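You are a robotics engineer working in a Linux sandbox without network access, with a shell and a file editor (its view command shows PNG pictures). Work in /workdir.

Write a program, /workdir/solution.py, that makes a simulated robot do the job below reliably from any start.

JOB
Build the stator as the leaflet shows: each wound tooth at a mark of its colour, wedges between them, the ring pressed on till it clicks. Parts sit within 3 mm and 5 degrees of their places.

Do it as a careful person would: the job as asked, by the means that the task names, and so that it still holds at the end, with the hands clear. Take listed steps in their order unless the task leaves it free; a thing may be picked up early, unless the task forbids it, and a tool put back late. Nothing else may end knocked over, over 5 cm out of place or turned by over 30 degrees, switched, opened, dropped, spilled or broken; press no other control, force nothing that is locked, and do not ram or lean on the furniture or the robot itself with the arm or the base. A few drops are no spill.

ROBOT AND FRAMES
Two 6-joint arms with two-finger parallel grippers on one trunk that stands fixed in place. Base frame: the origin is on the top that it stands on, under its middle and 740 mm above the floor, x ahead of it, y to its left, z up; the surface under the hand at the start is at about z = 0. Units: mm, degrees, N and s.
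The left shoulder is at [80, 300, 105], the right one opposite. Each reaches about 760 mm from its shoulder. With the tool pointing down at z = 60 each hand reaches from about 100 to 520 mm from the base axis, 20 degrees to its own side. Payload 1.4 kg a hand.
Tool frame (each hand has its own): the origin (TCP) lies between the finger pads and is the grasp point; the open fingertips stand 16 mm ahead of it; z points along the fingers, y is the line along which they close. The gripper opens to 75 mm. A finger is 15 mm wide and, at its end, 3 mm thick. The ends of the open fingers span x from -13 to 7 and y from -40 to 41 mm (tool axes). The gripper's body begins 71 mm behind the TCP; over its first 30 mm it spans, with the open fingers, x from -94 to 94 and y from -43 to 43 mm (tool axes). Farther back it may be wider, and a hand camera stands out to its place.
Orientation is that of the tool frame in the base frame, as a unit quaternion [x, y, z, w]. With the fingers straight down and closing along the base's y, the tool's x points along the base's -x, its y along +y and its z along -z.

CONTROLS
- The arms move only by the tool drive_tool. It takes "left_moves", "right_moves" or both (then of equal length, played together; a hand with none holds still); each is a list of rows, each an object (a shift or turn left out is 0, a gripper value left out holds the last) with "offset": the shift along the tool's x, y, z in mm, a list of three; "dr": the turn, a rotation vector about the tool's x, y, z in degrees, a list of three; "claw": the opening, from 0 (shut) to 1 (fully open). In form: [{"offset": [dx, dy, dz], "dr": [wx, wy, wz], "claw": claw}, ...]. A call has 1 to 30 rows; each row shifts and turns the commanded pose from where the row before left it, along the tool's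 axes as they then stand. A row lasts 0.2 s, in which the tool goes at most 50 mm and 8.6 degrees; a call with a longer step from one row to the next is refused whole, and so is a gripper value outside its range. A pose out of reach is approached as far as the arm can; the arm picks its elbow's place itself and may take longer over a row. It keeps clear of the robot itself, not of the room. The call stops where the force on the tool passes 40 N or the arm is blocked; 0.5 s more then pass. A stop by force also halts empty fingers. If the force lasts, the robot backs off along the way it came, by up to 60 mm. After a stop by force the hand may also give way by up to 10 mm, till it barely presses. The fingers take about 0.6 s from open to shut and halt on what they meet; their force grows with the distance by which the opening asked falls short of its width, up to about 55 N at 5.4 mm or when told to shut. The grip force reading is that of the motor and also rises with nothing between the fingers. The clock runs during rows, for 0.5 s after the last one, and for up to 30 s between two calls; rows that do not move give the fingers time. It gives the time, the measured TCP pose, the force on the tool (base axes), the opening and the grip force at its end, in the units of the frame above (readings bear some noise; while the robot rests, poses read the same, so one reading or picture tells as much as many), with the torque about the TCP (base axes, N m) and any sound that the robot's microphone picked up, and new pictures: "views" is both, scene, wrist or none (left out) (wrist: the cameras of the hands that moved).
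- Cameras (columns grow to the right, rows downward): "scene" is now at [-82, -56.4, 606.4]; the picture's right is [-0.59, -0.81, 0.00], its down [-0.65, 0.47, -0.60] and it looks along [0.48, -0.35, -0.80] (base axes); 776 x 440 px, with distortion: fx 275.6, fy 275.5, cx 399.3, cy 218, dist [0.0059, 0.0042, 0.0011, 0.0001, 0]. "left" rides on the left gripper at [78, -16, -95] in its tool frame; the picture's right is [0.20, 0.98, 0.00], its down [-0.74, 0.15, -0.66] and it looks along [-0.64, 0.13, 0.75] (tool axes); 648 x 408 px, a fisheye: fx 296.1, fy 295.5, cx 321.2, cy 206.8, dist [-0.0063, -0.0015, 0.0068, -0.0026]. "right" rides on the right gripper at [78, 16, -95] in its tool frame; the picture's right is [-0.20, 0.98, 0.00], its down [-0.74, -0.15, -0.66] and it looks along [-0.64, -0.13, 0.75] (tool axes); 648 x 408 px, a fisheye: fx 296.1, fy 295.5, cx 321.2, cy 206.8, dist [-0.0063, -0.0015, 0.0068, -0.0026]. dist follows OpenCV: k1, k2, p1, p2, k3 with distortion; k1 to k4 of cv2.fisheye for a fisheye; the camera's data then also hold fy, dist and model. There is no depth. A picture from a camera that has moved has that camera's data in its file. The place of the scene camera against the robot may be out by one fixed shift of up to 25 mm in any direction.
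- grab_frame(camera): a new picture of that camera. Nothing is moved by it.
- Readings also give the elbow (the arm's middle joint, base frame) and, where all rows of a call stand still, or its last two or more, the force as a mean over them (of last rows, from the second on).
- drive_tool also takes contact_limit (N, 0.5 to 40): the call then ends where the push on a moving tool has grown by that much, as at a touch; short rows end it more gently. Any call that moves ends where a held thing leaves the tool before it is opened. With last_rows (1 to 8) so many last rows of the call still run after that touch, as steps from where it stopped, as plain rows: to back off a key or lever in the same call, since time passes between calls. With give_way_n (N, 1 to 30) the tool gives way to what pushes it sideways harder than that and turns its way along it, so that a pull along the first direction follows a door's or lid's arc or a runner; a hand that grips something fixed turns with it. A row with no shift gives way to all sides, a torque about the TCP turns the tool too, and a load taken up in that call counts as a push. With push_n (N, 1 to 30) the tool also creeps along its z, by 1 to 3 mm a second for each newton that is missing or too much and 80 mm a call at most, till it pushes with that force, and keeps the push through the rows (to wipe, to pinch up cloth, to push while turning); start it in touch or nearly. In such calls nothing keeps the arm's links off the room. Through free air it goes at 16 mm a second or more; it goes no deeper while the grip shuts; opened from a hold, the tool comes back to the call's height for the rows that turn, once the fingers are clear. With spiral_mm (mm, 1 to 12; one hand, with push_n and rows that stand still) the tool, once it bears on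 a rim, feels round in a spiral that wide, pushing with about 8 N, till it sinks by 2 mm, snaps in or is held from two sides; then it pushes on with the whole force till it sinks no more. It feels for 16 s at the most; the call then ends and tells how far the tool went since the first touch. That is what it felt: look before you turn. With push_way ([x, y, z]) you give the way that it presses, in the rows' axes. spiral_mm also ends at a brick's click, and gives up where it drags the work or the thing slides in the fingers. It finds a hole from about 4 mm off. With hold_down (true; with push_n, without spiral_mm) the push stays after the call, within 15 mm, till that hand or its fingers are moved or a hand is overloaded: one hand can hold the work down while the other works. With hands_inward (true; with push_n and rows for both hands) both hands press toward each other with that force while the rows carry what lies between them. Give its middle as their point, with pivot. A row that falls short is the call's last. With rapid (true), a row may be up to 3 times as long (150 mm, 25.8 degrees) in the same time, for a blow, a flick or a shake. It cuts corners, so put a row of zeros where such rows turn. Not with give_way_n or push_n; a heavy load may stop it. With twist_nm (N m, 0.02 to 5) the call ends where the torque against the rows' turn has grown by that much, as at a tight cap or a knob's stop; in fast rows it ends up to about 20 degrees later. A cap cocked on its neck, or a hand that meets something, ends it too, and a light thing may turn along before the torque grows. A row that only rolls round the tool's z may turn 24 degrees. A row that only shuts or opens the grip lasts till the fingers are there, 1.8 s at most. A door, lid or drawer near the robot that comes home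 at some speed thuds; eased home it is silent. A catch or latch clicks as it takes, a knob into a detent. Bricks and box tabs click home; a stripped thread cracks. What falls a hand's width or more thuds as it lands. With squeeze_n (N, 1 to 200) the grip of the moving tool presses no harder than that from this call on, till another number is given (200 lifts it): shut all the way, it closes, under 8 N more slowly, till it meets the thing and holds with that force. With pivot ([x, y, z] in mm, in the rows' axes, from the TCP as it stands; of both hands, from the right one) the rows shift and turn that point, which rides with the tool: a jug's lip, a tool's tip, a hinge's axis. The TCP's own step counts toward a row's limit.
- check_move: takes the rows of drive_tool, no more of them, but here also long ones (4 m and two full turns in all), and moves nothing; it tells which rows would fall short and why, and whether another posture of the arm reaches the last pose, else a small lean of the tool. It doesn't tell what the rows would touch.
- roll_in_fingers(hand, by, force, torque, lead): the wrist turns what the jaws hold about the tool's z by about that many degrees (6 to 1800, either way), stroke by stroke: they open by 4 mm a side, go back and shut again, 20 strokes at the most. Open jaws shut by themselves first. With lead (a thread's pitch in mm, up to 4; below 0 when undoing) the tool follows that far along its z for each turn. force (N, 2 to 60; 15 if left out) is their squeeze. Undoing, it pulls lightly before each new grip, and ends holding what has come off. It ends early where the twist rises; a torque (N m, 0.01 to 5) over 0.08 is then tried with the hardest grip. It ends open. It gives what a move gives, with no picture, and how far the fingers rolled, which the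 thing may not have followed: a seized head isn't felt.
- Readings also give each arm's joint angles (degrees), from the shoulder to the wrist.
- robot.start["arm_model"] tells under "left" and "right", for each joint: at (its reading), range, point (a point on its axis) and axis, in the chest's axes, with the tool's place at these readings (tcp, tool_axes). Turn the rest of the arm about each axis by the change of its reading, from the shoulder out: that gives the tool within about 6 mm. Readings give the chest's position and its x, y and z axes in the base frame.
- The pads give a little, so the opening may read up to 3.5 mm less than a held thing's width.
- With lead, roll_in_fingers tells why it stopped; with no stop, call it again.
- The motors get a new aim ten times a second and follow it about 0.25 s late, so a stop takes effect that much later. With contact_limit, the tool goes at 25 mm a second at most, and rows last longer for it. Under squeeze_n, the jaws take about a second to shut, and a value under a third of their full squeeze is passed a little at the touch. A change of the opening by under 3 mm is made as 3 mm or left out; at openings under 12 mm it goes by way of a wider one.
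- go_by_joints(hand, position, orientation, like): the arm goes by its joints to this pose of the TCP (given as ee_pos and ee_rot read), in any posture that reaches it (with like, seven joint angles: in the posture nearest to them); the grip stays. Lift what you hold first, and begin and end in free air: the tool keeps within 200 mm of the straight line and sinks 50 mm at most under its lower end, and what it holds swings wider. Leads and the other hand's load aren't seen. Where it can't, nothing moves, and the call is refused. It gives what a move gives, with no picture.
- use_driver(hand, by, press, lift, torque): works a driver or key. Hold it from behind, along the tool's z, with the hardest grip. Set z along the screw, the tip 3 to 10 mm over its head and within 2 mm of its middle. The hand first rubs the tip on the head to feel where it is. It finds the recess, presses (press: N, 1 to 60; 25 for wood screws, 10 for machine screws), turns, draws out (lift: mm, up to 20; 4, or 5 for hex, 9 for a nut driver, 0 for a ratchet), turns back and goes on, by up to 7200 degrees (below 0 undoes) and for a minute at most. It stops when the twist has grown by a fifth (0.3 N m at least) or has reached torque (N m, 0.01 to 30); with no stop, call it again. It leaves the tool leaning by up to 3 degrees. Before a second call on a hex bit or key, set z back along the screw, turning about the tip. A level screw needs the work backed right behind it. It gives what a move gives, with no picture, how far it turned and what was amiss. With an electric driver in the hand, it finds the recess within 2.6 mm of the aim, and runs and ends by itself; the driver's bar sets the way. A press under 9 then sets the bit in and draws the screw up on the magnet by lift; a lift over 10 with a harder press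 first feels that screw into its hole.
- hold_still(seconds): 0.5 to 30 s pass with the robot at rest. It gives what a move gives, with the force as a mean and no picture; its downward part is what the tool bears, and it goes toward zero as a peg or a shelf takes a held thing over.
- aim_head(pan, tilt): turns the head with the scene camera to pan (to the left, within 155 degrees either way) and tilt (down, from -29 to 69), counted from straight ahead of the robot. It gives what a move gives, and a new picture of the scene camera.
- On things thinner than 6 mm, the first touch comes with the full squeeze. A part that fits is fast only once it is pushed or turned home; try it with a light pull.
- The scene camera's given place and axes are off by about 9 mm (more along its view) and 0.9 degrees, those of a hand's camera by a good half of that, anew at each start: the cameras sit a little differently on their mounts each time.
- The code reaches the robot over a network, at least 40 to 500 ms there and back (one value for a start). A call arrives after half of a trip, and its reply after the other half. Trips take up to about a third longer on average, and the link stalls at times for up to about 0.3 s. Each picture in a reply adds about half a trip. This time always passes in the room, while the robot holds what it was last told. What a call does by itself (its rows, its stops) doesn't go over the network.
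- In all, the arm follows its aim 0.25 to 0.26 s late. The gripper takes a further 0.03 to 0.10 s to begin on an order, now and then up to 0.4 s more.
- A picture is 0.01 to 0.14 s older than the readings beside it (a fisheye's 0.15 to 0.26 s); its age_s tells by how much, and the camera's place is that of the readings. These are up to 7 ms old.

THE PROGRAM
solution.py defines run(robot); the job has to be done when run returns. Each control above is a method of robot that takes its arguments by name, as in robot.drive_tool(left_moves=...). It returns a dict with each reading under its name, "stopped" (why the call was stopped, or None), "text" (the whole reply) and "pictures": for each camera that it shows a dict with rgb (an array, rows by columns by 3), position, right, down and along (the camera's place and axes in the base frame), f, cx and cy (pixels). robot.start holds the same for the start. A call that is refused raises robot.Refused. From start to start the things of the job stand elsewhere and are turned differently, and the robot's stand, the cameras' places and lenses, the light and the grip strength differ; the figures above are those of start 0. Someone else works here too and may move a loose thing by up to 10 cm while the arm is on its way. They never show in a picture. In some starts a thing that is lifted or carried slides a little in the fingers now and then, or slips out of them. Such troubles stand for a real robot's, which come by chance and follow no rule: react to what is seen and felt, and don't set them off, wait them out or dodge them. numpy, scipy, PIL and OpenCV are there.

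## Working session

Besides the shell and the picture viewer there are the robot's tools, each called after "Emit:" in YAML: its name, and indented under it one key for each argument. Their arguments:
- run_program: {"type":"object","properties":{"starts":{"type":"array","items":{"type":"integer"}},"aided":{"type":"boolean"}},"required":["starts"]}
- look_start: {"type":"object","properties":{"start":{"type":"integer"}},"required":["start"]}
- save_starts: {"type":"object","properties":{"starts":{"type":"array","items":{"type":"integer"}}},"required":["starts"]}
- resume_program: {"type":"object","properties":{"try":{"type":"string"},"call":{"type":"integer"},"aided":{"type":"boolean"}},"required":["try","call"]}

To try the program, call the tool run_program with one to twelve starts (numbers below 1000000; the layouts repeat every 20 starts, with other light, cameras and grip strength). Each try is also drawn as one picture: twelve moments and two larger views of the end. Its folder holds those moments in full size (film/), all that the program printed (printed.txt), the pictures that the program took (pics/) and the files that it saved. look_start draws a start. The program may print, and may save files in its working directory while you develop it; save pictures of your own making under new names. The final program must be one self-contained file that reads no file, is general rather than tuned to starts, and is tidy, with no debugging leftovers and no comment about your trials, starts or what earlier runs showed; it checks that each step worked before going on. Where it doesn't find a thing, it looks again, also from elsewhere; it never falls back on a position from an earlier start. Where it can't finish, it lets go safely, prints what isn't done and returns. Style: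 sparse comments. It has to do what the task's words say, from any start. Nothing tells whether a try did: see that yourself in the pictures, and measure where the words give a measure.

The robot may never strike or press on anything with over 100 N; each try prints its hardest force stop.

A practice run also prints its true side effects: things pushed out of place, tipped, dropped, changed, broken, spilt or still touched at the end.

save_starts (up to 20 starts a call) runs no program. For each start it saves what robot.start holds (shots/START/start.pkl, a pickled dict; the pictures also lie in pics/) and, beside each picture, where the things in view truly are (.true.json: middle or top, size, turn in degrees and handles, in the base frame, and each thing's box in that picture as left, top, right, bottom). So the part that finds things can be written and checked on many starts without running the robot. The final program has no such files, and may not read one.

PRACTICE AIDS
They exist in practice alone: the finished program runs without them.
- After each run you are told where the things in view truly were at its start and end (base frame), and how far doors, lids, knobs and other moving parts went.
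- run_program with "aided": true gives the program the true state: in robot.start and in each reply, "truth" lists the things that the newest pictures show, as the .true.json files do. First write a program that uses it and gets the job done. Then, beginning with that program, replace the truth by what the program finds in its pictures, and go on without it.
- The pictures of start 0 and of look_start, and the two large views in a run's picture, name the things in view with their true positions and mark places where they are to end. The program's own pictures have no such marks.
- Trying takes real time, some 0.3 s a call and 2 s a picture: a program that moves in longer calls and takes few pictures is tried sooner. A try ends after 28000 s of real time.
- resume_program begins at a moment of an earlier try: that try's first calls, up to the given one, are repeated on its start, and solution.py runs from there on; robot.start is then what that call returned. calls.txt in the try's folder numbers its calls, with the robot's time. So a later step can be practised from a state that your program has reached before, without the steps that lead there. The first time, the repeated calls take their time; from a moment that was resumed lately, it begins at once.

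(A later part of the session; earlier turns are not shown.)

```bash
cd /workdir; cat src/f_plan.py; sed -n 1,330p src/g_job.py
```

```text
# ---------------------------------------------------------------- planning

PAD = shift(3, 0, -10)  # from the middle of the pads to the TCP
POLE = np.array([-10.0, 0])
POSTS = np.array([POLE, BASE['left'][:2], BASE['right'][:2]])
RELAY = 16  # the cost of putting a part down on the way


class Seat:
    """A place in the housing's frame."""

    def __init__(self, kind, pose):
        self.kind, self.pose, self.filled = kind, pose, False


class Pick:
    """One way to take a part; hold is the part's pose in the tool frame once the fingers have squared it."""

    def __init__(self, cost, arm, tool, hold, opening, width, final):
        self.cost, self.arm, self.tool, self.hold = cost, arm, tool, hold
        self.opening, self.width, self.final = opening, width, final
        self.way_out = []

    def like(self, other):
        return other is not None and self.arm is other.arm and twist(self.tool, other.tool) < 12


def room(points, obstacles, most=15):
    return min([most] + [shape.distance(apply(inv(M), points), most) for shape, M in obstacles])


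def arm_clear(arm, q, obstacles):
    balls = bulk(arm.hand, q + arm.offsets)[:9]
    lowest = balls[:, 2].min()
    return lowest > 50 and room(balls, [each for each in obstacles if lowest < CLEAR + 35 or each[0] is LEAFLET], 50) > 45


def crowding(arm, M):
    """How far the gripper reaches into the space round the arm's base or the camera's pole."""
    points = apply(M, hand_points(50))[:, :2]
    return max(0, 62 - np.linalg.norm(points - arm.base[:2], axis=1).min(), 25 - np.linalg.norm(points - POLE, axis=1).min())


def strain(q):
    return max(0, abs(q[5]) - 104) / 2 + max(0, abs(q[5]) - 112) * 2 + max(0, 50 - q[2]) / 5


def end_on(part, tool):
    """By how many degrees the hand's camera looks too nearly along the part to measure it well."""
    return max(0, 32 - np.degrees(np.arccos(min(1, abs(part.pose[:3, 2] @ tool[:3, :3] @ (0.63, 0, -0.77))))))


def picks(arms, part, obstacles, plain=False):
    """Ways to take a part, cheapest first."""
    upright = abs(part.pose[2, 2]) > 0.9
    swings = (0,) if plain else (0, 10, -10, 20, -20, 30, -30, 42, -42) if upright else (50, -50, 56, -56, 62, -62, 90, -90)
    skews = (0, 5, -5) if plain else (0, 5, -5, 10, -10, 15, -15)
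    near = [(shape, M) for shape, M in obstacles if apart(M, part.pose) < shape.radius + part.kind.shape.radius + 170]
    found = []
    grips = [grip for grip in part.kind.grips if grip[-1] or not plain]
    for twin, (frame, width, cost, final), flip, swing in itertools.product(part.kind.twins, grips, (0, 180), swings):
        pads = part.pose @ twin @ frame @ turn('z', flip) @ turn('y', swing) @ DOWN
        if pads[2, 2] > -0.7:
            continue
        points = hand_points(width + 15)
        pads = shift(z=max(0, 1.5 - apply(pads @ PAD, points[:40])[:, 2].min())) @ pads
        for arm in arms:
            for skew in skews:
                tool = pads @ turn('x', skew) @ PAD
                q = arm.solve(tool)
                if q is None or crowding(arm, tool) > 30 or apply(tool, points[-110:])[:, 2].min() < 8:
                    continue
                gap = min(room(apply(tool @ shift(z=-back), points), near) for back in (0, 20, 40))
                if gap > -5 and arm_clear(arm, q, obstacles):
                    total = (cost + (abs(swing) / 5 if upright else 0) + abs(skew) / 3 + skew ** 2 / 25 + strain(q)
                             + max(0, 5 - gap) ** 2 / 3 + crowding(arm, tool) + end_on(part, pads) * 12 / width)
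                    found.append(Pick(total, arm, tool, inv(pads @ PAD) @ part.pose, width + 15 + abs(skew) / 3, width,
                                      final and abs(swing) < part.kind.swing))
                    if gap > 5 and np.linalg.norm(tool[:2, 3] - arm.base[:2]) > 160 and not crowding(arm, tool @ shift(z=-30)):
                        break
    return sorted(found, key=lambda pick: pick.cost)


def way_out(pick, part, away, obstacles):
    """Joint readings that lift a gripped part clear, aslant along away if there is room."""
    arm, load = pick.arm, apply(pick.hold, part.kind.shape.corners)
    points, low = np.vstack([load, hand_points(pick.width)]), apply(inv(pick.tool), arm.lowest(pick.tool, load))
    for slope, side in itertools.product((1.2, 0.6), (0, 35, -35)) if away.any() else ():
        step = apply(turn('z', side), slope * away) + (0, 0, 1)
        poses = [shift(*step * height + (0, 0, 10)) @ pick.tool for height in (0, 12, 24, 36, 48, 60)]
        path = [arm.joints(M, apply(M, low)) for M in poses]
        if min(room(apply(arm.pose_at(q), points), obstacles) for q in path[1:]) > 7:
            return path + arm.climb(arm.pose_at(path[-1]), load)
    return arm.climb(pick.tool, load)


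def placing(arm, kind, hold, place):
    """The cheapest way to bring a held part into a place in the housing: its cost and the hold to go by."""
    best = np.inf, None
    for twin in kind.twins:
        goal = shift(z=kind.mouth - apply(place, kind.nose)[2]) @ place
        tool = goal @ inv(hold @ twin)
        leant = arm.leaning(tool, 14, apply(goal, kind.nose)) if tool[2, 2] < -0.5 else None
        if leant is not None:
            lean = tilt(leant @ inv(tool))
            cost = lean / 2 + max(0, lean - 4) ** 2 / 1.5 + strain(arm.solve(leant)) + crowding(arm, leant)
            if cost < best[0]:
                best = cost, hold @ twin
    return best


def fingering(arm, frames):
    """Ways to press the shut fingertips on the origin of one of the frames, as cost and pose, cheapest first."""
    found = []
    for frame in frames:
        M = arm.leaning(shift(z=20) @ frame @ DOWN @ shift(*-TIP), 40, frame[:3, 3] + (0, 0, 20))
        q = None if M is None else arm.solve(shift(z=-20) @ M)
        if q is not None and arm.allows(q + arm.bend(q, 20)):
            found.append((tilt(M @ DOWN) ** 2 / 80 + strain(q) + np.abs(arm.bend(q, 5)[3:]).sum(), arm.pose_at(q)))
    return sorted(found, key=lambda each: each[0])


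def stances(arms, ring):
    """Ways for both hands to press on opposite points of the ring with the arms well apart, best first."""
    found = []
    for angle in range(30, 151, 15):
        ways = []
        for arm, side in zip(arms, (angle, angle + 180)):
            frames = [shift(*ring[:3, 3]) @ turn('z', side) @ shift(81.5, 0, 15) @ turn('y', lean) @ turn('z', yaw)
                      for lean in (0, 10, 20) for yaw in (60, 90, 120, -60, -90, -120)]
            ways.append([(cost, M, bulk(arm.hand, arm.solve(M))) for cost, M in fingering(arm, frames)])
        pairs = [(a[0] + b[0] + max(0, 160 - distance_matrix(a[2], b[2]).min()) ** 2 / 60, a[1], b[1])
                 for a, b in itertools.product(*ways)]
        found += sorted(pairs, key=lambda each: each[0])[:1]
    return [poses for _, *poses in sorted(found, key=lambda each: each[0])]


# ---------------------------------------------------------------- the job

PATIENCE = 8  # tries without progress


def empty(seats):
    return [seat for seat in seats if not seat.filled]


class Job:
    def __init__(self, robot):
        self.robot, self.arms = robot, [Arm(robot, 'left'), Arm(robot, 'right')]
        self.frame, self.prepared = None, False
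        self.mat = self.free = self.lost = None
        self.rack = self.heading = self.leaflet = None
        self.votes = 0  # the evidence that the thick edges in the rack point along its heading
        self.loose, self.pockets, self.setbacks, self.presses = [], list(POCKETS), [], itertools.count()
        self.steps = [[Seat(kind, turn('z', 40 * k) @ shift(58.2, 0, 8)) for k in range(first, 9, 3)]
                      for first, kind in enumerate(TEETH)]
        self.steps.append([Seat(WEDGES, turn('z', 20 + 40 * k) @ shift(57.4, 0, 8)) for k in range(9)])
        self.steps.append([Seat(RINGS, shift(z=55.5))])

    # ------------------------------------------------------------ what is where

    @property
    def housing(self):
        return self.frame.housing()

    @property
    def clicked(self):
        return self.steps[-1][0].filled and any('snap' in arm.heard for arm in self.arms)

    def stator(self, housing=None, skip=None):
        housing = self.housing if housing is None else housing
        return [(seat.kind.shape, housing @ seat.pose) for step in self.steps for seat in step
                if seat.filled and seat is not skip]

    def fixed(self):
        return [(HOUSING, self.housing)] + self.stator()

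    def bodies(self, skip=None):
        aids = [(shape, M) for shape, M in ((RACK, self.rack), (LEAFLET, self.leaflet)) if M is not None]
        return self.fixed() + aids + [(part.kind.shape, part.pose) for part in self.loose if part is not skip]

    def place_rack(self, M):
        if M is not None:
            self.loose += [Part(WEDGES, None, pocket) for pocket in self.pockets]
            self.move_rack(M if self.heading is None or M[:3, 0] @ self.heading > 0 else M @ turn('z', 180))

    def move_rack(self, M):
        self.rack, self.heading = M, M[:3, 0]
        for part in self.loose:
            if part.pocket is not None:
                part.pose = M @ part.pocket @ turn('z', 180 * (self.votes < 0))

    def scene(self):
        picture = self.robot.grab_frame(camera='scene')['pictures']['scene']
        return View(picture, camera_pose(picture))

    def prepare(self):
        for arm in self.arms:
            arm.learn_mount()
            arm.park()
        for pan in (0, 40, -40, None):
            fit = find_housing(self.scene())
            if fit.score > 0.3:
                break
            if pan is None:
                raise Trouble('the housing is not in sight')
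            self.robot.aim_head(pan=pan, tilt=55)
        self.frame = Frame(self.arms, fit.pose)
        for arm in sorted(self.arms, key=lambda arm: np.linalg.norm(arm.base - fit.pose[:3, 3])):
            self.acquaint(self.use(arm))
        self.prepared = True

    def viewpoint(self, arm, point, roll=0, distance=130):
        """A pose from which the hand's camera sees a point."""
        point = np.array(point, float)
        for back in range(distance, 500, 30):
            M = shift(*point) @ turn('z', bearing(point - arm.base) + roll) @ DOWN @ shift(z=-back)
            M = arm.leaning(M, 60, point)
            if M is not None and M[2, 3] > CLEAR + 35 and not crowding(arm, M):
                return M
        raise Trouble('a place is out of sight')

    def acquaint(self, arm):
        """Learns an arm's joint offsets from how it sees the housing."""
        seen = 0
        for roll in (-70, 0, 70):
            arm.travel(self.viewpoint(arm, apply(self.housing, (0, 0, 40)), roll, 150), 75)
            view = arm.look()
            fit = find_housing(view, self.stator())
            if fit.score > 0.4:
                self.frame.learn(arm, view, fit)
                seen += 1
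        if not seen:
            raise Trouble(f'the {arm.hand} hand does not see the housing')

    def use(self, arm):
        for other in self.arms:
            if other is not arm:
                other.park()
        return arm

    def parts(self, kind):
        return [part for part in self.loose if part.kind is kind]

    def failures(self, part):
        return sum(np.linalg.norm(part.middle - spot) < 25 for spot in self.setbacks)

    def missing(self):
        """The kinds of which fewer parts are known than are needed."""
        return [step[0].kind for step in self.steps if len(empty(step)) > len(self.parts(step[0].kind))]

    def notice(self, view, kinds, region):
        """Takes over the loose parts that a picture shows in a region of the ground."""
        region, others = region & self.mat & ~disc(self.housing[:2, 3], 95), self.fixed()
        if WEDGES in kinds and self.rack is None and self.pockets:
            self.place_rack(find_rack(view, self.pockets, region, others))
        racked = [part for part in self.loose if part.pocket is not None]
        if self.rack is not None:
            others += [(RACK, self.rack)] + [(WEDGE, part.pose) for part in racked]
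        for part in find_loose(view, [kind for kind in kinds if kind is not WEDGES or WEDGES in self.missing()], region, others):
            self.loose = [other for other in self.loose if other in racked or not part.overlaps(other)] + [part]

    def survey(self, kind):
        """Finds the loose parts anew, at least one of the given kind."""
        for arm in self.arms:
            arm.park()
        view = self.scene()
        fit = find_housing(view, self.stator())
        if fit.score > 0.25:
            view.camera = shift(*self.housing[:3, 3] - fit.pose[:3, 3]) @ view.camera
        self.mat, self.free = find_mat(view), view.overhead(GROUND, 0, view.maps[MAT]) > 0.3
        self.leaflet = find_leaflet(view, self.mat)
        self.loose, self.rack = [], None if self.pockets else self.rack
        self.notice(view, self.missing(), self.mat)
        note('survey', self, view)
        self.search(kind)

    def search(self, kind):
        """Looks over the mat with the hands' cameras."""
        teeth = [part.middle for part in self.loose if part.kind in TEETH]
        hint = self.lost if self.lost is not None else np.mean(teeth + [self.housing[:3, 3]], 0)
        lookouts = [(arm.base + apply(turn('z', yaw + roll / 4.5), (300, 0, 0)), arm, np.r_[yaw, LOOKOUT, roll])
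                    for arm in self.arms for yaw in (-55, -18, 18, 55) for roll in (-90, 90)]
        for spot, arm, q in sorted(lookouts, key=lambda each: np.linalg.norm(each[0] - hint)):
            if all(self.failures(part) > 1 for part in self.parts(kind)) and self.mat[disc(spot, 120)].any():
                self.use(arm).withdraw(q)
                view = arm.look()
                self.notice(view, self.missing(), disc(view.camera[:2, 3], 450))
                note('search', self, view)

    def inspect(self, arm, part):
        """Brings the poses of a part and of its neighbours up to date from the hand's camera."""
        view, spot = arm.look(), part.middle
        if part.pocket is not None:
            return self.inspect_rack(view, part)
        worth, M = locate(view, part.kind, spot, 35, self.bodies(part))
        note('inspect', view, part, worth, M)
        self.loose.remove(part)
        self.notice(view, {part.kind, *[step[0].kind for step in self.steps[:3] if empty(step)]}, disc(spot, 140))
        if worth < (0.25 if M is None or abs(M[2, 2]) > 0.9 else 0.15):
            found = [other for other in self.parts(part.kind) if other.pocket is None and np.linalg.norm(other.middle - spot) < 140]
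            if not found:
                raise Trouble(f'the {part.kind.name} is not where it was')
            M = min(found, key=lambda other: np.linalg.norm(other.middle - spot)).pose
        part.pose = M
        self.loose = [other for other in self.loose if other.pocket is not None or not part.overlaps(other)] + [part]

    def inspect_rack(self, view, part):
        shapes, others = [rack_shape(self.pockets, yaw) for yaw in (0, 180)], self.fixed()
        guess = match(view, shapes[0], [self.rack @ turn('z', yaw) for yaw in (0, -6, 6)], 40, others)[0][1]
        fits = [Fit([(view, shape)], guess, (10, 10, 4, 1, 1, 5), others) for shape in shapes]
        if max(fit.score for fit in fits) < 0.35:
            raise Trouble('the rack is not where it was')
        self.votes += fits[0].score - fits[1].score
        self.move_rack(fits[int(self.votes < 0)].pose)
        fit = Fit([(view, WEDGE)], part.pose, (2, 2, 1, 1, 1, 3), self.bodies(part), (5, 3, 2))
        note('rack', view, part, fit, fits, shapes[int(self.votes < 0)], self)
        part.pose = fit.pose

    # ------------------------------------------------------------ choosing

    def direct(self, part, seats):
        """For each seat, the cost of bringing the part there with one plain pick."""
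        costs = np.full(len(seats), 40.0)
        for pick, (k, seat) in itertools.product(picks(self.arms, part, self.bodies(part), True), enumerate(seats)):
            if pick.cost < costs[k]:
                cost = pick.cost + pick.arm.parked + placing(pick.arm, part.kind, pick.hold, self.housing @ seat.pose)[0]
                costs[k] = min(costs[k], cost)
        return costs

    def choose(self, seats):
        """The next part and its seat, such that the other parts find seats too."""
        parts = self.parts(seats[0].kind)
        if not parts:
            raise Trouble(f'no {seats[0].kind.name} in sight')
        costs = np.array([self.direct(part, seats) + 25 * self.failures(part) for part in parts])
        i, j = min(zip(*linear_sum_assignment(costs)), key=lambda pair: costs[pair])
        return parts[i], seats[j]

    def spots(self, part):
        """Free places on the mat to put a part down, those between the arms first."""
        gap = cv2.distanceTransform(np.uint8(cv2.medianBlur(np.uint8(self.free), 5)), cv2.DIST_L2, 5) * CELL
        for shape, M in self.bodies(part):
            if shape is not LEAFLET:
                gap = np.minimum(gap, np.linalg.norm(GROUND - apply(M, shape.middle)[:2], axis=2) - 0.8 * shape.radius)
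        reach = np.array([np.linalg.norm(GROUND - arm.base[:2], axis=2) for arm in self.arms])
        merit = np.minimum(gap, 75) - np.maximum(reach.max(0) - 420, 0) / 12 + 100
        merit *= (gap > 0.8 * part.kind.shape.radius + 10) & (reach.min(0) > 190) & (reach.min(0) < 430)
        return list(itertools.islice(peaks(merit * (GROUND[..., 0] > 100) * ~disc(POLE, 150 + part.kind.shape.radius), 1, 60), 12))

    def stands(self, part, arm, hold):
        """Poses on the mat in which the arm can leave a part, each with its cost."""
        obstacles, posts = self.bodies(part), [POLE, arm.base[:2] * (1, -1)]
        rests = [np.eye(4)] if abs(hold[2, 2]) > 0.4 else part.kind.rests
        for spot, rest, twin, yaw in itertools.product(self.spots(part), rests, part.kind.twins[:2], range(0, 360, 30)):
            there = shift(*spot) @ turn('z', yaw) @ rest
            tool = there @ inv(hold @ twin)
            q = arm.solve(tool) if tool[2, 2] < (-0.4 if tilt(rest) < 1 else -0.9) else None
            if q is not None and not crowding(arm, tool) and (np.linalg.norm(tool[:2, 3] - posts, axis=1) > (190, 260)).all():
                points = apply(tool, hand_points(55))
                if points[:, 2].min() > -1 and room(points, obstacles) > 8 and arm_clear(arm, q, obstacles):
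                    yield strain(q), there, hold @ twin

    def stopover(self, part, pick, seats):
        """Where to put the part down so that it can be taken anew for a seat, and the cost of that."""
        best = np.inf, None
        for cost, there, hold in itertools.islice(self.stands(part, pick.arm, pick.hold), 60):
            cost += self.direct(Part(part.kind, there), seats).min()
            if cost < best[0]:
                best = cost, (there, hold)
            if cost < 5:
                break
        return best

    def plan(self, part, seat, seats, last):
        """A pick, like the last one if that will do, and where it leads: a seat, or a pose on the table."""
        rounds = [(self.arms, margin) for margin in (14, 7, 0)]
        for arms, margin in rounds if last is None else [([last.arm], 14), *rounds]:
            found = self.cheapest(part, seat, seats, last, arms, margin)
            if found:
                return found
        raise Trouble(f'no way to bring a {part.kind.name} to its place')

    def cheapest(self, part, seat, seats, last, arms, margin):
        relay = RELAY * (2 if part.kind is WEDGES else 1)
        queue = [(pick.cost + (pick.arm.parked if last is None else 15 * (not pick.like(last)) + 10 * (pick.arm is not last.arm)),
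                  k, pick, None, None) for k, pick in enumerate(picks(arms, part, self.bodies(part)))]
        heapq.heapify(queue)
        while queue:
            total, k, pick, cost, goal = heapq.heappop(queue)
            if cost is None:
                costs = [placing(pick.arm, part.kind, pick.hold, self.housing @ each.pose)[0] + 8 * (each is not seat)
                         if pick.final else np.inf for each in seats]
                detour = relay * (1 if abs(pick.hold[2, 2]) > 0.4 else 2)
                heapq.heappush(queue, (total + min(*costs, detour), k, pick, min(costs), seats[np.argmin(costs)]))
            elif self.feasible(part, pick, min(4, margin) if pick.like(last) else margin):
                if cost > relay:
                    then, there = self.stopover(part, pick, seats)
                    if then + relay < cost:
                        return pick, there
                if cost < np.inf:
                    return pick, goal
        return None

    def feasible(self, part, pick, margin):
        """Whether the arm reaches all the way and keeps a margin from the robot's own body."""
        arm = pick.arm
        away = np.r_[min((pick.tool[:2, 3] - spot for spot in POSTS), key=np.linalg.norm), 0]
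        cramped = np.linalg.norm(away) < 150 and part.pocket is None
        try:
            ready = self.ready(pick)
            pick.way_out = way_out(pick, part, unit(away) * cramped, self.bodies(part))
            path = arm.line(ready, pick.tool) + pick.way_out
            arm.route(ready)
        except Trouble:
            return False
        if not all(arm_clear(arm, q, self.bodies(part)) for q in path):
            return False
        if distance_matrix([ready[:2, 3], pick.tool[:2, 3]], POSTS).min() > 250:
            return True
        self.use(arm)
        nearer = [inverse(arm.hand, shift(*-unit(away) * margin) @ arm.pose_at(q)) for q in path]
        return arm.possible(arm.route(ready) + path + list(np.clip(nearer, LOWEST, HIGHEST - 2)))

    # ------------------------------------------------------------ handling

    @staticmethod
    def ready(pick):
        back = (CLEAR - 5 - apply(pick.tool, (0, 0, 16))[2]) / -pick.tool[2, 2]
        return pick.arm.pose_at(pick.arm.joints(pick.tool @ shift(z=-back), apply(pick.tool, (0, 0, 16 - back))))

    def approach(self, part, pick):
        """Sets the open fingers round a part."""
        arm, tool, top = pick.arm, pick.tool, apply(part.pose, part.kind.shape.corners)[:, 2].max()
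        over = tool @ shift(z=tool[2, 3] - top - 24)
        over = arm.pose_at(arm.joints(over, apply(over, TIP)))
        arm.slide(over, opening=pick.opening)
        if top < 50:  # it was last seen from far above
            view, shape, others = arm.look(), part.kind.shape, self.bodies(part)
            share, guess = match(view, shape, [part.pose], 15, others)[0]
            fit = Fit([(view, shape)], guess, resting(part.kind, guess), others, (12, 8, 5, 3, 2))
            note('closer', view, part, fit, share)
            if share < 0.1 and fit.score < 0.3:
                raise Trouble(f'the {part.kind.name} is no longer there')
            if fit.score > 0.4:
                miss = shift(*(apply(fit.pose @ inv(part.pose) @ tool, TIP) - apply(tool, TIP))[:2])
                over, tool = miss @ over, miss @ tool
        arm.settle(over, TIP, 2.0, 5)
        if part.kind is RINGS:  # held too deep, a fingertip would rest on the housing
            tool = shift(z=arm.feel_table(tool)) @ tool
        arm.slide(tool, 15)
        if not arm.settle(tool, (0, 0, 10), 2.0, 2.5) and arm.pose[2, 3] > tool[2, 3] + 4:
            raise Trouble(f'a finger has landed on the {part.kind.name}')

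    def take(self, part, seat, seats):
        pick = None
        for looks in range(6):
            pick, goal = self.plan(part, seat, seats, pick)
            arm, ready = pick.arm, self.ready(pick)
            note('plan', part, pick, goal, self)
            if looks and np.linalg.norm(arm.pose[:3, 3] - ready[:3, 3]) < 8 + 4 * looks and twist(arm.pose, ready) < 12:
                break
            self.use(arm).travel(ready, pick.opening)
            self.inspect(arm, part)
        else:
```

```bash
cd /workdir; sed -n 331,700p src/g_job.py; cat dev/dbg.py dev/x_drop2.py dev/build.py dev/res.py dev/fake.py dev/dr.sh dev/lv.sh dev/lg.sh
```

```text
            raise Trouble(f'the {part.kind.name} cannot be made out')
        self.approach(part, pick)
        arm.grip(0)
        note('grip', arm, pick)
        if abs(arm.width - pick.width) > 5:
            arm.grip(pick.opening)
            raise Trouble(f'the {part.kind.name} was not gripped')
        self.loose.remove(part)
        self.pockets = [each.pocket for each in self.loose if each.pocket is not None] if part.pocket is not None else self.pockets
        arm.held, arm.hold, arm.span = part, pick.hold, arm.width
        arm.move(pick.way_out)
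        arm.rise()
        return arm, goal

    def measure(self, arm, view):
        """Finds out how the part lies in the fingers."""
        sights, others = [(view, arm.held.kind.shape)], self.fixed()
        fit = Fit(sights, arm.pose @ arm.hold, (3, 3, 4, 3, 3, 3), others)
        if arm.held.kind is WEDGES:
            other = Fit(sights, arm.pose @ arm.hold @ turn('z', 180), (3, 3, 4, 3, 3, 3), others)
            note('ways', fit.score, other.score)
            fit = other if other.score > fit.score + 0.1 else fit
        if fit.score < (0.4 if arm.held.kind is RINGS else 0.55):
            slides = [shift(x, 0, z + 10) @ turn('y', angle) @ shift(z=-10)
                      for x, z, angle in itertools.product((0, -6, 6), (0, 6, 12), (0, -12, 12))]
            fit = max([fit] + [Fit(sights, arm.pose @ slide @ arm.hold, (3, 3, 4, 6, 6, 6), others, (6, 3, 2))
                               for slide in slides], key=lambda each: each.count)
        note('held', view, arm, fit, self)
        if fit.score > 0.3:
            arm.hold = inv(arm.pose) @ fit.pose
        return fit.score > 0.3

    def sight(self, arm):
        """Measures the held part and the housing in one picture; returns the housing's pose as the arm sees it."""
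        view = arm.look()
        if not self.measure(arm, view):
            raise Trouble(f'the {arm.held.kind.name} cannot be made out in the fingers')
        others = self.stator() + [(arm.held.kind.shape, arm.pose @ arm.hold)]
        fit = Fit([(view, HOUSING)], self.housing, (5, 5, 5, 0.7, 0.7, 0.7), others)
        note('sight', view, arm, fit, self)
        return fit.pose if fit.score > 0.4 else self.housing

    def insert(self, arm, seat):
        arm.hold = placing(arm, seat.kind, arm.hold, self.housing @ seat.pose)[1]
        entry = Entry(self, arm, seat)
        for each in self.arms:
            each.heard = ''
        arm.travel(entry.aim(entry.top))
        for _ in range(6):
            entry.sight()
            if {WEDGES: entry.wedge, RINGS: entry.ring}.get(seat.kind, entry.tooth)():
                break
            entry.slide(entry.top, 0, 15)
        else:
            raise Trouble(f'the {seat.kind.name} does not go in')
        self.release(arm, 6 if seat.kind is RINGS else 9)
        seat.filled = True
        if seat.kind is RINGS:
            return
        for _ in range(4):
            entry.housing, error = self.confirm(arm, seat)
            outward = apply(error, WEDGE.middle)[0]
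            if seat.kind is not WEDGES or abs(outward) < 1.7:
                return
            entry.recentre(outward)

    def release(self, arm, wider):
        arm.held = None
        arm.grip(arm.width + wider)
        arm.slide(arm.pose @ shift(z=-25), pivot=TIP)
        arm.rise()

    def examine(self, arm, seat):
        """The housing's pose as the arm sees it, the pose of the seat's part against its place, and whether that is sure."""
        view = arm.look()
        housing = Fit([(view, HOUSING)], self.housing, (5, 5, 5, 0.7, 0.7, 0.7), self.stator())
        if housing.score > 0.5:
            self.frame.learn(arm, view, housing)
        place = housing.pose if housing.score > 0.4 else self.housing
        others = [(HOUSING, place)] + self.stator(place, seat)
        fits = [Fit([(view, seat.kind.shape)], place @ shift(z=up) @ seat.pose, (1.5, 1.5, 5, 1.5, 1.5, 3), others, (5, 3, 2))
                for up in range(0, 57, 8)]
        fit = max(fits, key=lambda each: each.score)
        if seat.kind is WEDGES:
            standing = Fit([(view, WEDGE)], place @ seat.pose, (4, 1.5, 0.3, 0.3, 0.3, 3), others, (5, 3, 2))
            fit = standing if standing.score > fit.score - 0.2 else fit
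        note('confirm', view, housing, fits, fit, seat, self)
        if fit.score < 0.3:
            return place, None, False
        return place, inv(place @ seat.pose) @ fit.pose, seat.kind is not WEDGES or np.linalg.inv(fit.information)[0, 0] < 0.3

    def confirm(self, arm, seat):
        """Sees that a part has gone home, and pushes it down if it has not."""
        for _ in range(4):
            housing, error, sure = self.examine(arm, seat)
            if not sure:
                crown = apply(housing @ seat.pose, seat.kind.crown)
                broadside = (bearing(crown - housing[:3, 3]) - bearing(crown - arm.base)) % 180 - 90
                arm.travel(self.viewpoint(arm, crown, broadside, 50), 60)
                housing, error, _ = self.examine(arm, seat)
            if error is None:
                seat.filled = False
                raise Trouble(f'the {seat.kind.name} is not in its place')
            height = apply(error, seat.kind.crown)[2] - seat.kind.crown[2]
            if height < 2.5:
                return housing, error
            self.push_down(arm, housing @ seat.pose @ error, seat.kind.crown, height)
        raise Trouble(f'the {seat.kind.name} does not go home')

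    def push_down(self, arm, M, crown, height):
        spot = shift(*apply(M, crown)) @ turn('z', bearing(M[:, 0]))
        ways = fingering(arm, [spot @ turn('z', yaw) for yaw in range(0, 360, 45)])
        if not ways:
            raise Trouble('a part is out of reach')
        tool = ways[0][1]
        arm.grip(0)
        arm.slide(shift(z=max(0, spot[2, 3] + 12 - arm.lowest(arm.pose)[2])) @ arm.pose, pivot=TIP)
        arm.slide(shift(z=20) @ tool, pivot=TIP)
        arm.slide(shift(z=5) @ tool, 10, TIP)
        arm.settle(shift(z=5) @ tool, TIP, 1.5)
        home = arm.joints(shift(z=-height) @ tool)
        for force in (0, 10, 0):
            press([arm], [home], force)
            note('pushed', height, (apply(tool, TIP) - apply(arm.pose, TIP)), arm.reply[arm.hand + '_ft_force'])
        arm.rise()
        arm.grip(50)

    def find_ring(self, arm):
        """The housing's pose as the arm sees it, and the ring's pose on it."""
        view, seat = arm.look(), self.steps[-1][0]
        housing = Fit([(view, HOUSING)], self.housing, (5, 5, 5, 0.7, 0.7, 0.7), self.stator())
        place = housing.pose if housing.score > 0.4 else self.housing
        others = [(HOUSING, place)] + self.stator(place, seat)
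        ring = Fit([(view, RING)], place @ seat.pose, (4, 4, 3, 2, 2, 0.1), others)
        note('ring', view, housing, ring, seat, self)
        return place, ring.pose if ring.score > 0.3 else None

    def press_ring(self):
        """Presses with both hands at opposite points, since one alone only tips the ring."""
        for arm in self.arms:
            arm.park()
        ring, postures = self.housing @ self.steps[-1][0].pose, []
        choices = stances(self.arms, ring)
        if not choices:
            raise Trouble('the ring is out of reach')
        for arm, tool in zip(self.arms, choices[next(self.presses) % len(choices)]):
            arm.travel(shift(z=20) @ tool, 40)
            place, seen = self.find_ring(arm)
            seen = place @ self.steps[-1][0].pose if seen is None else seen
            tool = shift(*apply(seen @ inv(ring) @ tool, TIP) - apply(tool, TIP)) @ tool
            arm.grip(0)
            arm.slide(shift(z=6) @ tool, 10, TIP)
            arm.settle(shift(z=5) @ tool, TIP, 1.5)
            postures.append(arm.joints(tool))
            note('stance', arm.hand, tilt(arm.pose @ DOWN), arm.q, apply(inv(seen) @ arm.pose, TIP))
        for force in (1, 4, 8, 12, 16, 20):
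            reply = press(self.arms, postures, force)
            note('press', force, *[np.r_[apply(arm.pose, TIP) - apply(arm.pose_at(q), TIP), reply[arm.hand + '_ft_force']] for arm, q in zip(self.arms, postures)], reply.get('heard'))
            if self.clicked or reply['stopped']:
                break
        if not reply['stopped']:
            press(self.arms, postures, 0)
        for arm in self.arms:
            arm.rise()
        for arm in self.arms[::-1]:
            arm.park()

    def put_down(self, arm, M, hold):
        part, arm.hold = arm.held, hold
        arm.travel(arm.pose_at(arm.joints(shift(z=40) @ M @ inv(arm.hold))))
        self.measure(arm, arm.look())
        arm.slide(shift(z=6) @ M @ inv(arm.hold), 15)
        arm.slide(shift(z=-5) @ M @ inv(arm.hold), 5)
        part.pose, part.pocket = M, None
        self.loose.append(part)
        self.release(arm, 16)

    def let_go(self):
        """Leaves whatever a hand holds on the mat."""
        for arm in self.arms:
            try:
                if arm.held:
                    arm.rise()
                    for _, there, hold in itertools.islice(self.stands(arm.held, arm, arm.hold), 1):
                        self.put_down(arm, there, hold)
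                for spot in self.spots(arm.held)[:1] if arm.held else ():
                    middle = apply(arm.pose @ arm.hold, arm.held.kind.shape.middle)
                    arm.travel(shift(*spot - middle[:2], 5 - arm.lowest(arm.pose)[2]) @ arm.pose)
            except Trouble as trouble:
                note('trouble', trouble, self)
            if arm.held:
                self.release(arm, 16)

    def advance(self, step):
        """Moves one part on: into its seat, or to where it can be taken better."""
        seats = empty(step)
        if not self.parts(seats[0].kind):
            self.survey(seats[0].kind)
        part, seat = self.choose(seats)
        self.setbacks.append(part.middle)
        arm, goal = self.take(part, seat, seats)
        self.setbacks.pop()
        if isinstance(goal, Seat):
            self.insert(arm, goal)
        else:
            self.put_down(arm, *goal)

    def persist(self, action, progress, goal):
        """Repeats an action until the progress reaches the goal, starting afresh after any trouble."""
        best, idle, reason = progress(), 0, 'there is no progress'
        while progress() < goal:
            if idle == PATIENCE:
                raise Trouble(reason)
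            try:
                action()
            except Trouble as trouble:
                note('trouble', trouble, self)
                reason = str(trouble)
                self.lost = next((arm.pose[:3, 3] for arm in self.arms if not arm.parked), None)
                self.let_go()
                self.loose = []
            best, idle = max(best, progress()), 0 if progress() > best else idle + 1

    def build(self):
        self.persist(self.prepare, lambda: self.prepared, True)
        for step in self.steps:
            self.persist(lambda: self.advance(step), lambda: len(step) - len(empty(step)), len(step))
        self.persist(self.press_ring, lambda: self.clicked, True)

    def undone(self):
        wanting = [f'{len(empty(step))} x {step[0].kind.name} to set' for step in self.steps if empty(step)]
        return ', '.join(wanting + ['the ring to press home'])


class Entry:
    """Brings a held part into its seat. Heights are those of the part's nose."""

    def __init__(self, job, arm, seat):
        self.job, self.arm, self.seat, self.kind, self.housing = job, arm, seat, seat.kind, job.housing
        self.top, self.bottom = CLEAR - 4 + self.kind.nose[2], apply(seat.pose, self.kind.nose)[2]

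    def sight(self):
        self.housing = self.job.sight(self.arm)

    def aim(self, height, outward=0.0):
        goal = self.housing @ self.seat.pose @ shift(outward, 0, height - self.bottom)
        return self.arm.pose_at(self.arm.joints(goal @ inv(self.arm.hold), apply(goal, self.kind.nose)))

    def slide(self, height, outward, speed):
        self.arm.slide(self.aim(height, outward), speed, apply(self.arm.hold, self.kind.nose))

    def settle(self, height, outward, within, up=3.0):
        return self.arm.settle(self.aim(height, outward), apply(self.arm.hold, self.kind.nose), within, up)

    def depth(self):
        note('down', self)
        return self.kind.mouth - apply(inv(self.housing) @ self.arm.pose @ self.arm.hold, self.kind.nose)[2]

    def deepest(self):
        """How low the nose can go before the fingers meet the stator."""
        fingers = apply(inv(self.arm.hold), hand_points(self.arm.span)[:200])[:, 2].min()
        return max(self.kind.mouth + 2 + self.kind.nose[2] - fingers, self.bottom)

    def engaged(self):
        """Whether the dovetail is so deep in its slot that the tooth may be let go."""
        nose = apply(inv(self.housing @ self.seat.pose) @ self.arm.pose @ self.arm.hold, self.kind.nose)
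        return self.depth() > 9 and np.hypot(*(nose - self.kind.nose)[:2]) < 5

    def feel(self):
        self.arm.drive(still(3), push_n=8, spiral_mm=4, push_way=(-self.arm.pose[2, :3]).tolist())
        self.arm.lag = np.zeros(6)

    def tooth(self):
        self.settle(self.top - 6, -1.5, 1.5, 5)
        self.slide(RIM + 8, 0.5, 15)
        if not self.settle(RIM + 7, 0.5, 1.5):
            return False
        self.sight()
        self.settle(RIM + 7, 0, 0.8, 4)
        self.slide(self.deepest(), 0, 6)
        if not self.engaged():
            self.feel()
        return self.engaged()

    def wedge(self):
        """The thin edge is lowered outside the teeth and slid in between them, which parts them."""
        self.slide(84, 16, 15)
        self.settle(83, 16, 1.5)
        self.sight()
        self.settle(83, 16, 1.2, 4)
        self.slide(66.5, 16, 8)
        if not self.settle(66.5, 16, 3, 1.5) and self.depth() < 3:
            return False
        self.slide(66.5, -1, 6)
        if self.depth() < 3 and self.arm.bears():
            return False
        self.slide(54, 0, 6)
        if self.depth() < 17:
            return False
        self.slide(self.deepest(), 0, 10)
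        return self.depth() > 17

    def recentre(self, outward):
        """Takes a standing wedge by its top and moves it to the middle of its slot."""
        arm, low = self.arm, self.deepest()
        arm.travel(self.aim(low + 18, outward), arm.span + 12)
        self.settle(low + 14, outward, 1.5)
        self.slide(low, outward, 6)
        self.settle(low - 0.5, outward, 2, 1.2)
        arm.grip(0)
        note('regrip', arm.width, self.depth())
        gripped = inv(self.housing @ self.seat.pose) @ arm.pose @ arm.hold
        height, goal = self.bottom + gripped[2, 3], gripped[0, 3] - 0.8 * outward
        self.slide(height + 3, goal, 6)
        self.settle(height + 2, goal, 0.7, 1.5)
        note('regrip', arm.width, self.depth())
        self.job.release(arm, 9)

    def ring(self):
        self.settle(self.top - 5, 0, 1.0)
        self.sight()
        self.slide(71, 0, 10)
        self.sight()
        if not self.settle(69, 0, 0.8):
            return False
        self.slide(56, 0, 6)
        if self.depth() < 2:
            self.feel()
        return self.depth() > 2


def run(robot):
    job = Job(robot)
    try:
        job.build()
    except Trouble as trouble:
        print(f'Not done: {job.undone()}; {trouble}.')
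    note('end', job)
    for arm in job.arms:
        try:
            arm.park()
        except Trouble as trouble:
            print(f'Not done: {trouble}.')
import pickle as _pk, time as _tm, traceback as _tb
np.set_printoptions(precision=1,suppress=True,linewidth=200)
_LOG=[None]
def log(o):
    if _LOG[0] is None: _LOG[0]=open('log.txt','w')
    _LOG[0].write(o+'\n');_LOG[0].flush()
class Tap:
    def __init__(s,robot):
        s._r=robot;s.start=robot.start;s.n=0;s.truth=robot.start.get('truth');s.Refused=robot.Refused;s.t=0
    def __getattr__(s,name):
        f=getattr(s._r,name)
        def g(**k):
            s.n+=1;r=f(**k);s.t=r.get('time_s',s.t)
            if r.get('pictures') and 'truth' in r: s.truth=r['truth']
            extra=[l for l in r['text'].split('\n') if not l.startswith(('left_','right_','time_s','chest','head pan','left joints','right joints','truth','stops so far')) and l.strip()]
            if extra and name in('drive_tool','hold_still'): log('   #%d %s'%(s.n,' | '.join(extra)[:300]))
            return r
        return g
_K=[0]
def keep(name,view,**data):
    lens={k:v for k,v in view.lens.items()};lens['rgb']=cv2.imencode('.png',lens['rgb'])[1]
    _pk.dump(dict(lens=lens,camera=view.camera,truth=ROB[0].truth,**data),open('v%03d_%s.pkl'%(_K[0],name),'wb'))
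def paint(view,bodies,others=(),sc=2):
    im=cv2.resize((255*(view.rgb/255.)**.75).astype(np.uint8),None,fx=sc,fy=sc,interpolation=cv2.INTER_CUBIC)
    for k,(sh,M) in enumerate(bodies):
        P,uv,n,w=view.edges(sh,M,list(others)+[b for j,b in enumerate(bodies) if j!=k],2)
        if not len(P): continue
        u=view.pixels(apply(M,P));e=((u-uv)*n).sum(1)
        for a,ww,ee in zip(u,w,e): cv2.circle(im,tuple(np.round((a+.5)*sc-.5).astype(int)),1,(0,255,255) if ww>.3 and abs(ee)<1 else (255,0,255),-1)
    return im
def snap(name,view,bodies,others=()):
    _K[0]+=1;cv2.imwrite('s%03d_%s.jpg'%(_K[0],name),paint(view,bodies,others)[:,:,::-1],[1,85])
def near(robot,M,word=''):
    L=[t for t in robot.truth or [] if word in t['name']]
    if not L: return None
    t=min(L,key=lambda t:np.linalg.norm(np.array(t['centre'][:2])-M[:2,3]));return t
def truer(rb,t):
    te=np.array([x['centre'][:2] for x in rb.truth if 'tooth' in x['name'] and abs(x['centre'][2]-42)<2])
    return np.linalg.norm(te.mean(0)-t['centre'][:2])-57.4 if len(te)==9 and 'wedge' in t['name'] else np.nan
ROB=[None];T0=_tm.time()
def f1(v): return '['+' '.join('%.1f'%x for x in np.ravel(v))+']'
def judge(job):
    T=ROB[0].truth or []
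    te=[t for t in T if 'tooth' in t['name'] and np.linalg.norm(np.array(t['centre'][:2])-job.housing[:2,3])<80]
    if len(te)<9: return 'teeth in %d'%len(te)
    P=np.array([t['centre'] for t in te]);c=P[:,:2].mean(0);an=np.arctan2(*(P[:,:2]-c).T[::-1]);y0=np.degrees(np.angle(np.exp(9j*an).mean()))/9
    o=''
    for word,off,r0,z0 in(('tooth',0,58.8,42),('wedge',20,57.4,47)):
        E=[]
        for t in T:
            if word not in t['name']: continue
            d=np.array(t['centre'][:2])-c;a=bearing(d);n=round((a-y0-off)/40)*40+y0+off
            e=apply(turn('z',-n),[*d,t['centre'][2]])-[r0,0,z0];E.append([*e,(t['yaw']-n+180)%360-180,t['tilt'] if np.isscalar(t['tilt']) else 0])
        E=np.array(E);o+=' %s min %s max %s'%(word,f1(E.min(0)),f1(E.max(0)))
    return o
def note(tag,*a):
    rb=ROB[0];o=''
    if rb is None: return
    if tag=='inspect':
        view,part,worth,M=a;o='%.2f'%worth
        if M is not None:
            o+=' %s yaw %.0f tilt %.0f up %s moved %.0f'%(f1(Part(part.kind,M).middle),bearing(M[:,0]),tilt(M),f1(M[2,:2]),np.linalg.norm(Part(part.kind,M).middle-part.middle));t=near(rb,M,part.kind.name.split()[0])
            if t and 30<tilt(M)<150: o+=' TRUE %s %s'%(f1(t['centre']),t['tilt'])
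            snap(tag,view,[(part.kind.shape,M)])
        else: snap(tag,view,[])
        if worth<.3 or 30<tilt(part.pose)<150: keep(tag,view,pose=part.pose,kind=part.kind.name,tool=view.camera)
    elif tag=='closer':
        view,part,fit,share=a;o='%.2f %.2f %s'%(share,fit.score,f1(np.r_[fit.pose[:3,3]-part.pose[:3,3],twist(fit.pose,part.pose)]));snap(tag,view,[(part.kind.shape,fit.pose)]);keep(tag,view,pose=part.pose,kind=part.kind.name,housing=part.pose)
    elif tag=='rack':
        view,part,fit,fits,shape,job=a;o='%.2f %s both %s votes %.2f'%(fit.score,f1(to_vector(job.rack)[[0,1,5]]),' '.join('%.2f/%d'%(f.score,f.count) for f in fits),job.votes);snap(tag,view,[(shape,job.rack)])
    elif tag=='plan':
        part,pick,goal,job=a;o='%s %s %s w%.0f cost %.1f roll %.0f tilt %.0f -> %s'%(part.kind.name,f1(part.middle[:2]),pick.arm.hand,pick.width,pick.cost,pick.arm.solve(pick.tool)[5],tilt(pick.tool@DOWN),'seat %.0f'%bearing(goal.pose[:,0]) if isinstance(goal,Seat) else 'table '+f1(goal[0][:2,3])+' tilt %.0f'%tilt(goal[0]))
    elif tag=='grip':
        arm,pick=a;o='w %.1f off %s'%(arm.width,f1(to_vector(inv(pick.tool)@arm.pose)[:3]))
    elif tag=='held':
        view,arm,held,job=a;d=to_vector(inv(arm.pose@arm.hold)@held.pose);job._h='%.2f dhold %s'%(held.score,f1(d))
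        if held.score<.5 or np.abs(d).max()>6:
            snap(tag,view,[(arm.held.kind.shape,held.pose)]);keep(tag,view,held=held.pose,housing=job.housing,tool=arm.pose,hold=arm.hold,width=arm.width,kind=arm.held.kind.name,filled=[[s.filled for s in st] for st in job.steps]);o=job._h
        else: return
    elif tag=='sight':
        view,arm,housing,job=a;o='%s H %.2f dH %s'%(job._h,housing.score,f1(to_vector(inv(job.housing)@housing.pose)[:3]));snap(tag,view,[(arm.held.kind.shape,arm.pose@arm.hold),(HOUSING,housing.pose)],job.stator(housing.pose))
    elif tag=='down':
        E,=a;arm,seat=E.arm,E.seat;e=inv(E.housing@seat.pose)@arm.pose@arm.hold;d=seat.kind.mouth-apply(seat.pose@e,seat.kind.nose)[2]
        o='depth %.1f of %.1f nose %s rot %s F %s'%(d,seat.kind.mouth-E.deepest(),f1((apply(e,seat.kind.nose)-seat.kind.nose)[:2]),f1(to_vector(e)[3:]),f1(arm.reply[arm.hand+'_ft_force']))
        if getattr(E,'_o',0)==o: return
        E._o=o
    elif tag=='confirm':
        view,H,fits,b,seat,job=a;o='%.2f %s at %s'%(H.score,' '.join('%.0f'%(100*f.score) for f in fits),f1(to_vector(inv(H.pose@seat.pose)@b.pose)));snap(tag,view,[(seat.kind.shape,b.pose),(HOUSING,H.pose)],job.stator(H.pose,seat));keep(tag,view,housing=H.pose,seat=seat.pose,filled=[[s.filled for s in st] for st in job.steps])
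        save(job)
        t=near(rb,job.housing@seat.pose,seat.kind.name.split()[0])
        if t and np.linalg.norm(np.array(t['centre'][:2])-(job.housing@seat.pose)[:2,3])<22: o+=' TRUE r %.1f'%truer(rb,t)+' z %s dyaw %.0f tilt %s'%(t['centre'][2],(t['yaw']-bearing((job.housing@seat.pose)[:,0])+180)%360-180,t['tilt'])
    elif tag=='ring':
        view,H,ring,seat,job=a;o='%.2f %.2f at %s dH %s'%(H.score,ring.score,f1(to_vector(inv(H.pose@seat.pose)@ring.pose)),f1(to_vector(inv(job.housing)@H.pose)[:3]));snap(tag,view,[(RING,ring.pose),(HOUSING,H.pose)],job.stator(H.pose,seat));keep(tag,view,housing=H.pose,ring=ring.pose)
    elif tag in('survey','search'):
        job,view=a;o=' '.join('%s%s%s'%(p.kind.name[:3],f1(p.middle[:2]),'' if tilt(p.pose)<30 else 'L') for p in job.loose if p.pocket is None)+' rack %s'%(job.rack is not None and f1(job.rack[:2,3]))+(' state '+f1(job.frame.state) if tag=='survey' else '')
        snap(tag,view,job.bodies());keep(tag,view,housing=job.housing,filled=[[s.filled for s in st] for st in job.steps],pockets=job.pockets);save(job)
    elif tag=='trouble':
        t,job=a;o=str(t)+' @'+' '.join(f1(x.pose[:3,3]) for x in job.arms if not x.parked)
        for x in job.arms:
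            if not x.parked: v=x.look();snap(tag,v,[]);keep(tag,v,housing=job.housing,tool=x.pose,width=x.width,filled=[[s.filled for s in st] for st in job.steps])
    elif tag=='stiff':
        arms,r=a
        for x in arms:
            J=np.array([to_vector(shift(*-x.pose[:3,3])@x.pose_at(x.q+d/100)@inv(x.pose)@shift(*x.pose[:3,3])) for d in np.eye(6)])*100
            tau=-(np.degrees(J[:,:3])@np.array(r[x.hand+'_ft_force'])/1000+J[:,3:]@np.array(r[x.hand+'_ft_torque']))
            o+='\n      lag %s tau %s'%(f1(x.lag),np.array2string(tau,precision=2))
    elif tag=='end':
        job,=a
        if job.frame: rb.grab_frame(camera='scene');o='filled %s clicked %s t %.0f '%([sum(s.filled for s in st) for st in job.steps],job.clicked,rb.t)+judge(job)
    else: o=' '.join(f1(x) if isinstance(x,(np.ndarray,list)) and len(x) and not isinstance(x[0],str) else '%.2f'%x if isinstance(x,float) else str(x) for x in a)
    log('#%d s%d %.0fs %s %s'%(rb.n,_K[0],_tm.time()-T0,tag,o))
def save(job):
    K=TEETH+[WEDGES,RINGS]
    _pk.dump(dict(state=job.frame.state,cov=job.frame.covariance,rack=job.rack,free=np.packbits(job.free),mat=np.packbits(job.mat),heading=job.heading,leaflet=job.leaflet,votes=job.votes,pockets=job.pockets,
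      loose=[(K.index(p.kind),p.pose,p.pocket) for p in job.loose],filled=[[s.filled for s in st] for st in job.steps],
      arms=[(a.mount,a.aloft,a.parked,a.lag) for a in job.arms]),open('state_%d.pkl'%ROB[0].n,'wb'))
def restore(robot,path):
    K=TEETH+[WEDGES,RINGS];d=_pk.load(open(path,'rb'))
    st=dict(robot.start);pics={}
    for h in('left','right'): pics[h]=robot.grab_frame(camera=h)['pictures'][h]
    st['pictures']=pics;robot.start=st
    job=Job(robot);job.frame=Frame(job.arms,np.eye(4));job.frame.state,job.frame.covariance=d['state'],d['cov']
    for k,(a,v) in enumerate(zip(job.arms,d['arms'])): a.mount,a.aloft,a.parked,a.lag=v;a.aloft=a.aloft is True or a.parked;a.offsets=d['state'][6*k:6*k+6]
    job.votes=d.get('votes',0);job.rack,job.pockets=d['rack'],d['pockets'];job.prepared=True;job.leaflet=d.get('leaflet')
    job.free=d['free'] if d['free'].ndim==2 else np.unpackbits(d['free'])[:GROUND[...,0].size].reshape(GROUND.shape[:2])>0
    job.mat=np.unpackbits(d['mat'])[:GROUND[...,0].size].reshape(GROUND.shape[:2])>0 if 'mat' in d else job.free;job.heading=d.get('heading',None if job.rack is None else job.rack[:3,0])
    job.loose=[Part(K[k],M,p) for k,M,p in d['loose']]
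    for st,f in zip(job.steps,d['filled']):
        for s,x in zip(st,f): s.filled=x
    return job
_run=run
def run(robot):
    ROB[0]=Tap(robot)
    try: _run(ROB[0])
    except Exception: log(_tb.format_exc());print('crash')
_take=Job.take
def take(self,part,seat,seats):
    arm,goal=_take(self,part,seat,seats)
    n=sum(s.filled for st in self.steps for s in st)
    if isinstance(goal,Seat) and n not in DROPPED:
        DROPPED.add(n);arm.held=None;arm.grip(60);log('DROP %d at %s'%(n,f1(arm.pose[:3,3])));raise Trouble('dropped')
    return arm,goal
Job.take=take;DROPPED=set()
def build(self):
    self.persist(self.prepare, lambda: self.prepared, True)
    for step in self.steps[:3]:
        self.persist(lambda: self.advance(step), lambda: len(step) - len(empty(step)), len(step))
Job.build=build
import sys,glob
parts=[open(f).read() for f in sorted(glob.glob('/workdir/src/[a-z]_*.py'))]
src=''.join(parts)
open('/workdir/dev/sol.py','w').write(src)
for e in sys.argv[1:]: src+='\n\n'+open(f'/workdir/dev/{e}.py').read()
open('/workdir/solution.py','w').write(src)
compile(src,'solution.py','exec')
def run(robot):
    ROB[0]=Tap(robot);job=restore(ROB[0],open('/workdir/dev/RES').read().strip())
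    job.prepare=lambda:None
    global Job
    Job=lambda robot:job
    try: _run(ROB[0])
    except Exception: log(_tb.format_exc());print('crash')
from u import *
class FA(Arm):
    def __init__(s,h): s.hand=h;s.base=BASE[h];s.offsets=np.zeros(6);s.lag=np.zeros(6);s.held=s.hold=None;s.width=40;s.aloft=s.parked=True;s.q=PARKED.copy();s.steepest=87.4;s.span=0
    def possible(s,path): return True
def fakejob(path):
    K=TEETH+[WEDGES,RINGS];d=pickle.load(open(path,'rb'))
    import sol;A=sol.Arm;sol.Arm=lambda r,h:FA(h);job=Job(None);sol.Arm=A
    job.frame=Frame(job.arms,np.eye(4));job.frame.state=d['state']
    for k,a in enumerate(job.arms): a.offsets=d['state'][6*k:6*k+6]
    job.rack,job.pockets,job.heading=d['rack'],d['pockets'],d['heading']
    job.free,job.mat=[np.unpackbits(d[k])[:GROUND[...,0].size].reshape(GROUND.shape[:2])>0 for k in('free','mat')]
    job.loose=[Part(K[k],M,p) for k,M,p in d['loose']]
    for st,f in zip(job.steps,d['filled']):
        for s,x in zip(st,f): s.filled=x
    job.use=lambda arm:arm;job.leaflet=d.get('leaflet')
    if job.leaflet is None:
        e=load(os.path.dirname(path)+'/v001_survey.pkl');v=View(e['lens'],e['camera']);job.leaflet=find_leaflet(v,find_mat(v))
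    return job
#!/bin/bash
# dr.sh DIR FROM TO : compact story of a run
awk -v a=${2:-0} -v b=${3:-99999} '{n=$1; sub("#","",n); if ($1!~/^#/) {if (m>=a && m<=b) print} else {m=n+0; if (m>=a && m<=b) print}}' /workdir/runs/$1/log.txt | grep -aE "DROP|trouble|s grip|s confirm|   #|s inspect|s closer|s plan|s held|Error" | grep -avE "trouble dropped|stops so far: [0-9]+, the hardest at [0-9]+ N$" | sed -E 's/confirm .* at/confirm/; s/^(#[0-9]+ s[0-9]+) [0-9]+s/\1/; s/hand out of reach, approached as far as the arm can: row [0-9]+ //; s/ tooth//; s/\.[0-9]([] ])/\1/g' | cut -c1-${4:-125}
#!/bin/bash
# lv.sh DIR FROM TO : log lines by call number
awk -v a=$2 -v b=$3 '{n=$1; sub("#","",n); if (n+0>=a && n+0<=b || $1!~/^#/) print}' /workdir/runs/$1/log.txt | grep -avE "${4:-s (check|ways|settled)}" | sed -E 's/confirm .* at/confirm/; s/^(#[0-9]+ s[0-9]+) [0-9]+s/\1/; s/ state .*//' | cut -c1-${5:-150}
#!/bin/bash
# brief digest of the logs of a run number
for d in /workdir/runs/$1_start*; do echo "== $(basename $d) searches $(grep -ac 's search' $d/log.txt) regrips $(( $(grep -ac 's regrip' $d/log.txt) / 2 )) relays $(grep -aA1 -E 's (grip|plan)' $d/log.txt | grep -aE 's (grip|plan)' | grep -aB1 ' grip ' | grep -ac table) $(grep -a 'press ' $d/log.txt | tail -1 | cut -d' ' -f4,5)"; grep -aE "trouble|end filled|Error|File|pushed|   #" $d/log.txt | grep -av "heard: snap" | sed -E 's/^(#[0-9]+ s[0-9]+) [0-9]+s/\1/' | cut -c1-${2:-190} | head -${3:-12}; done
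```

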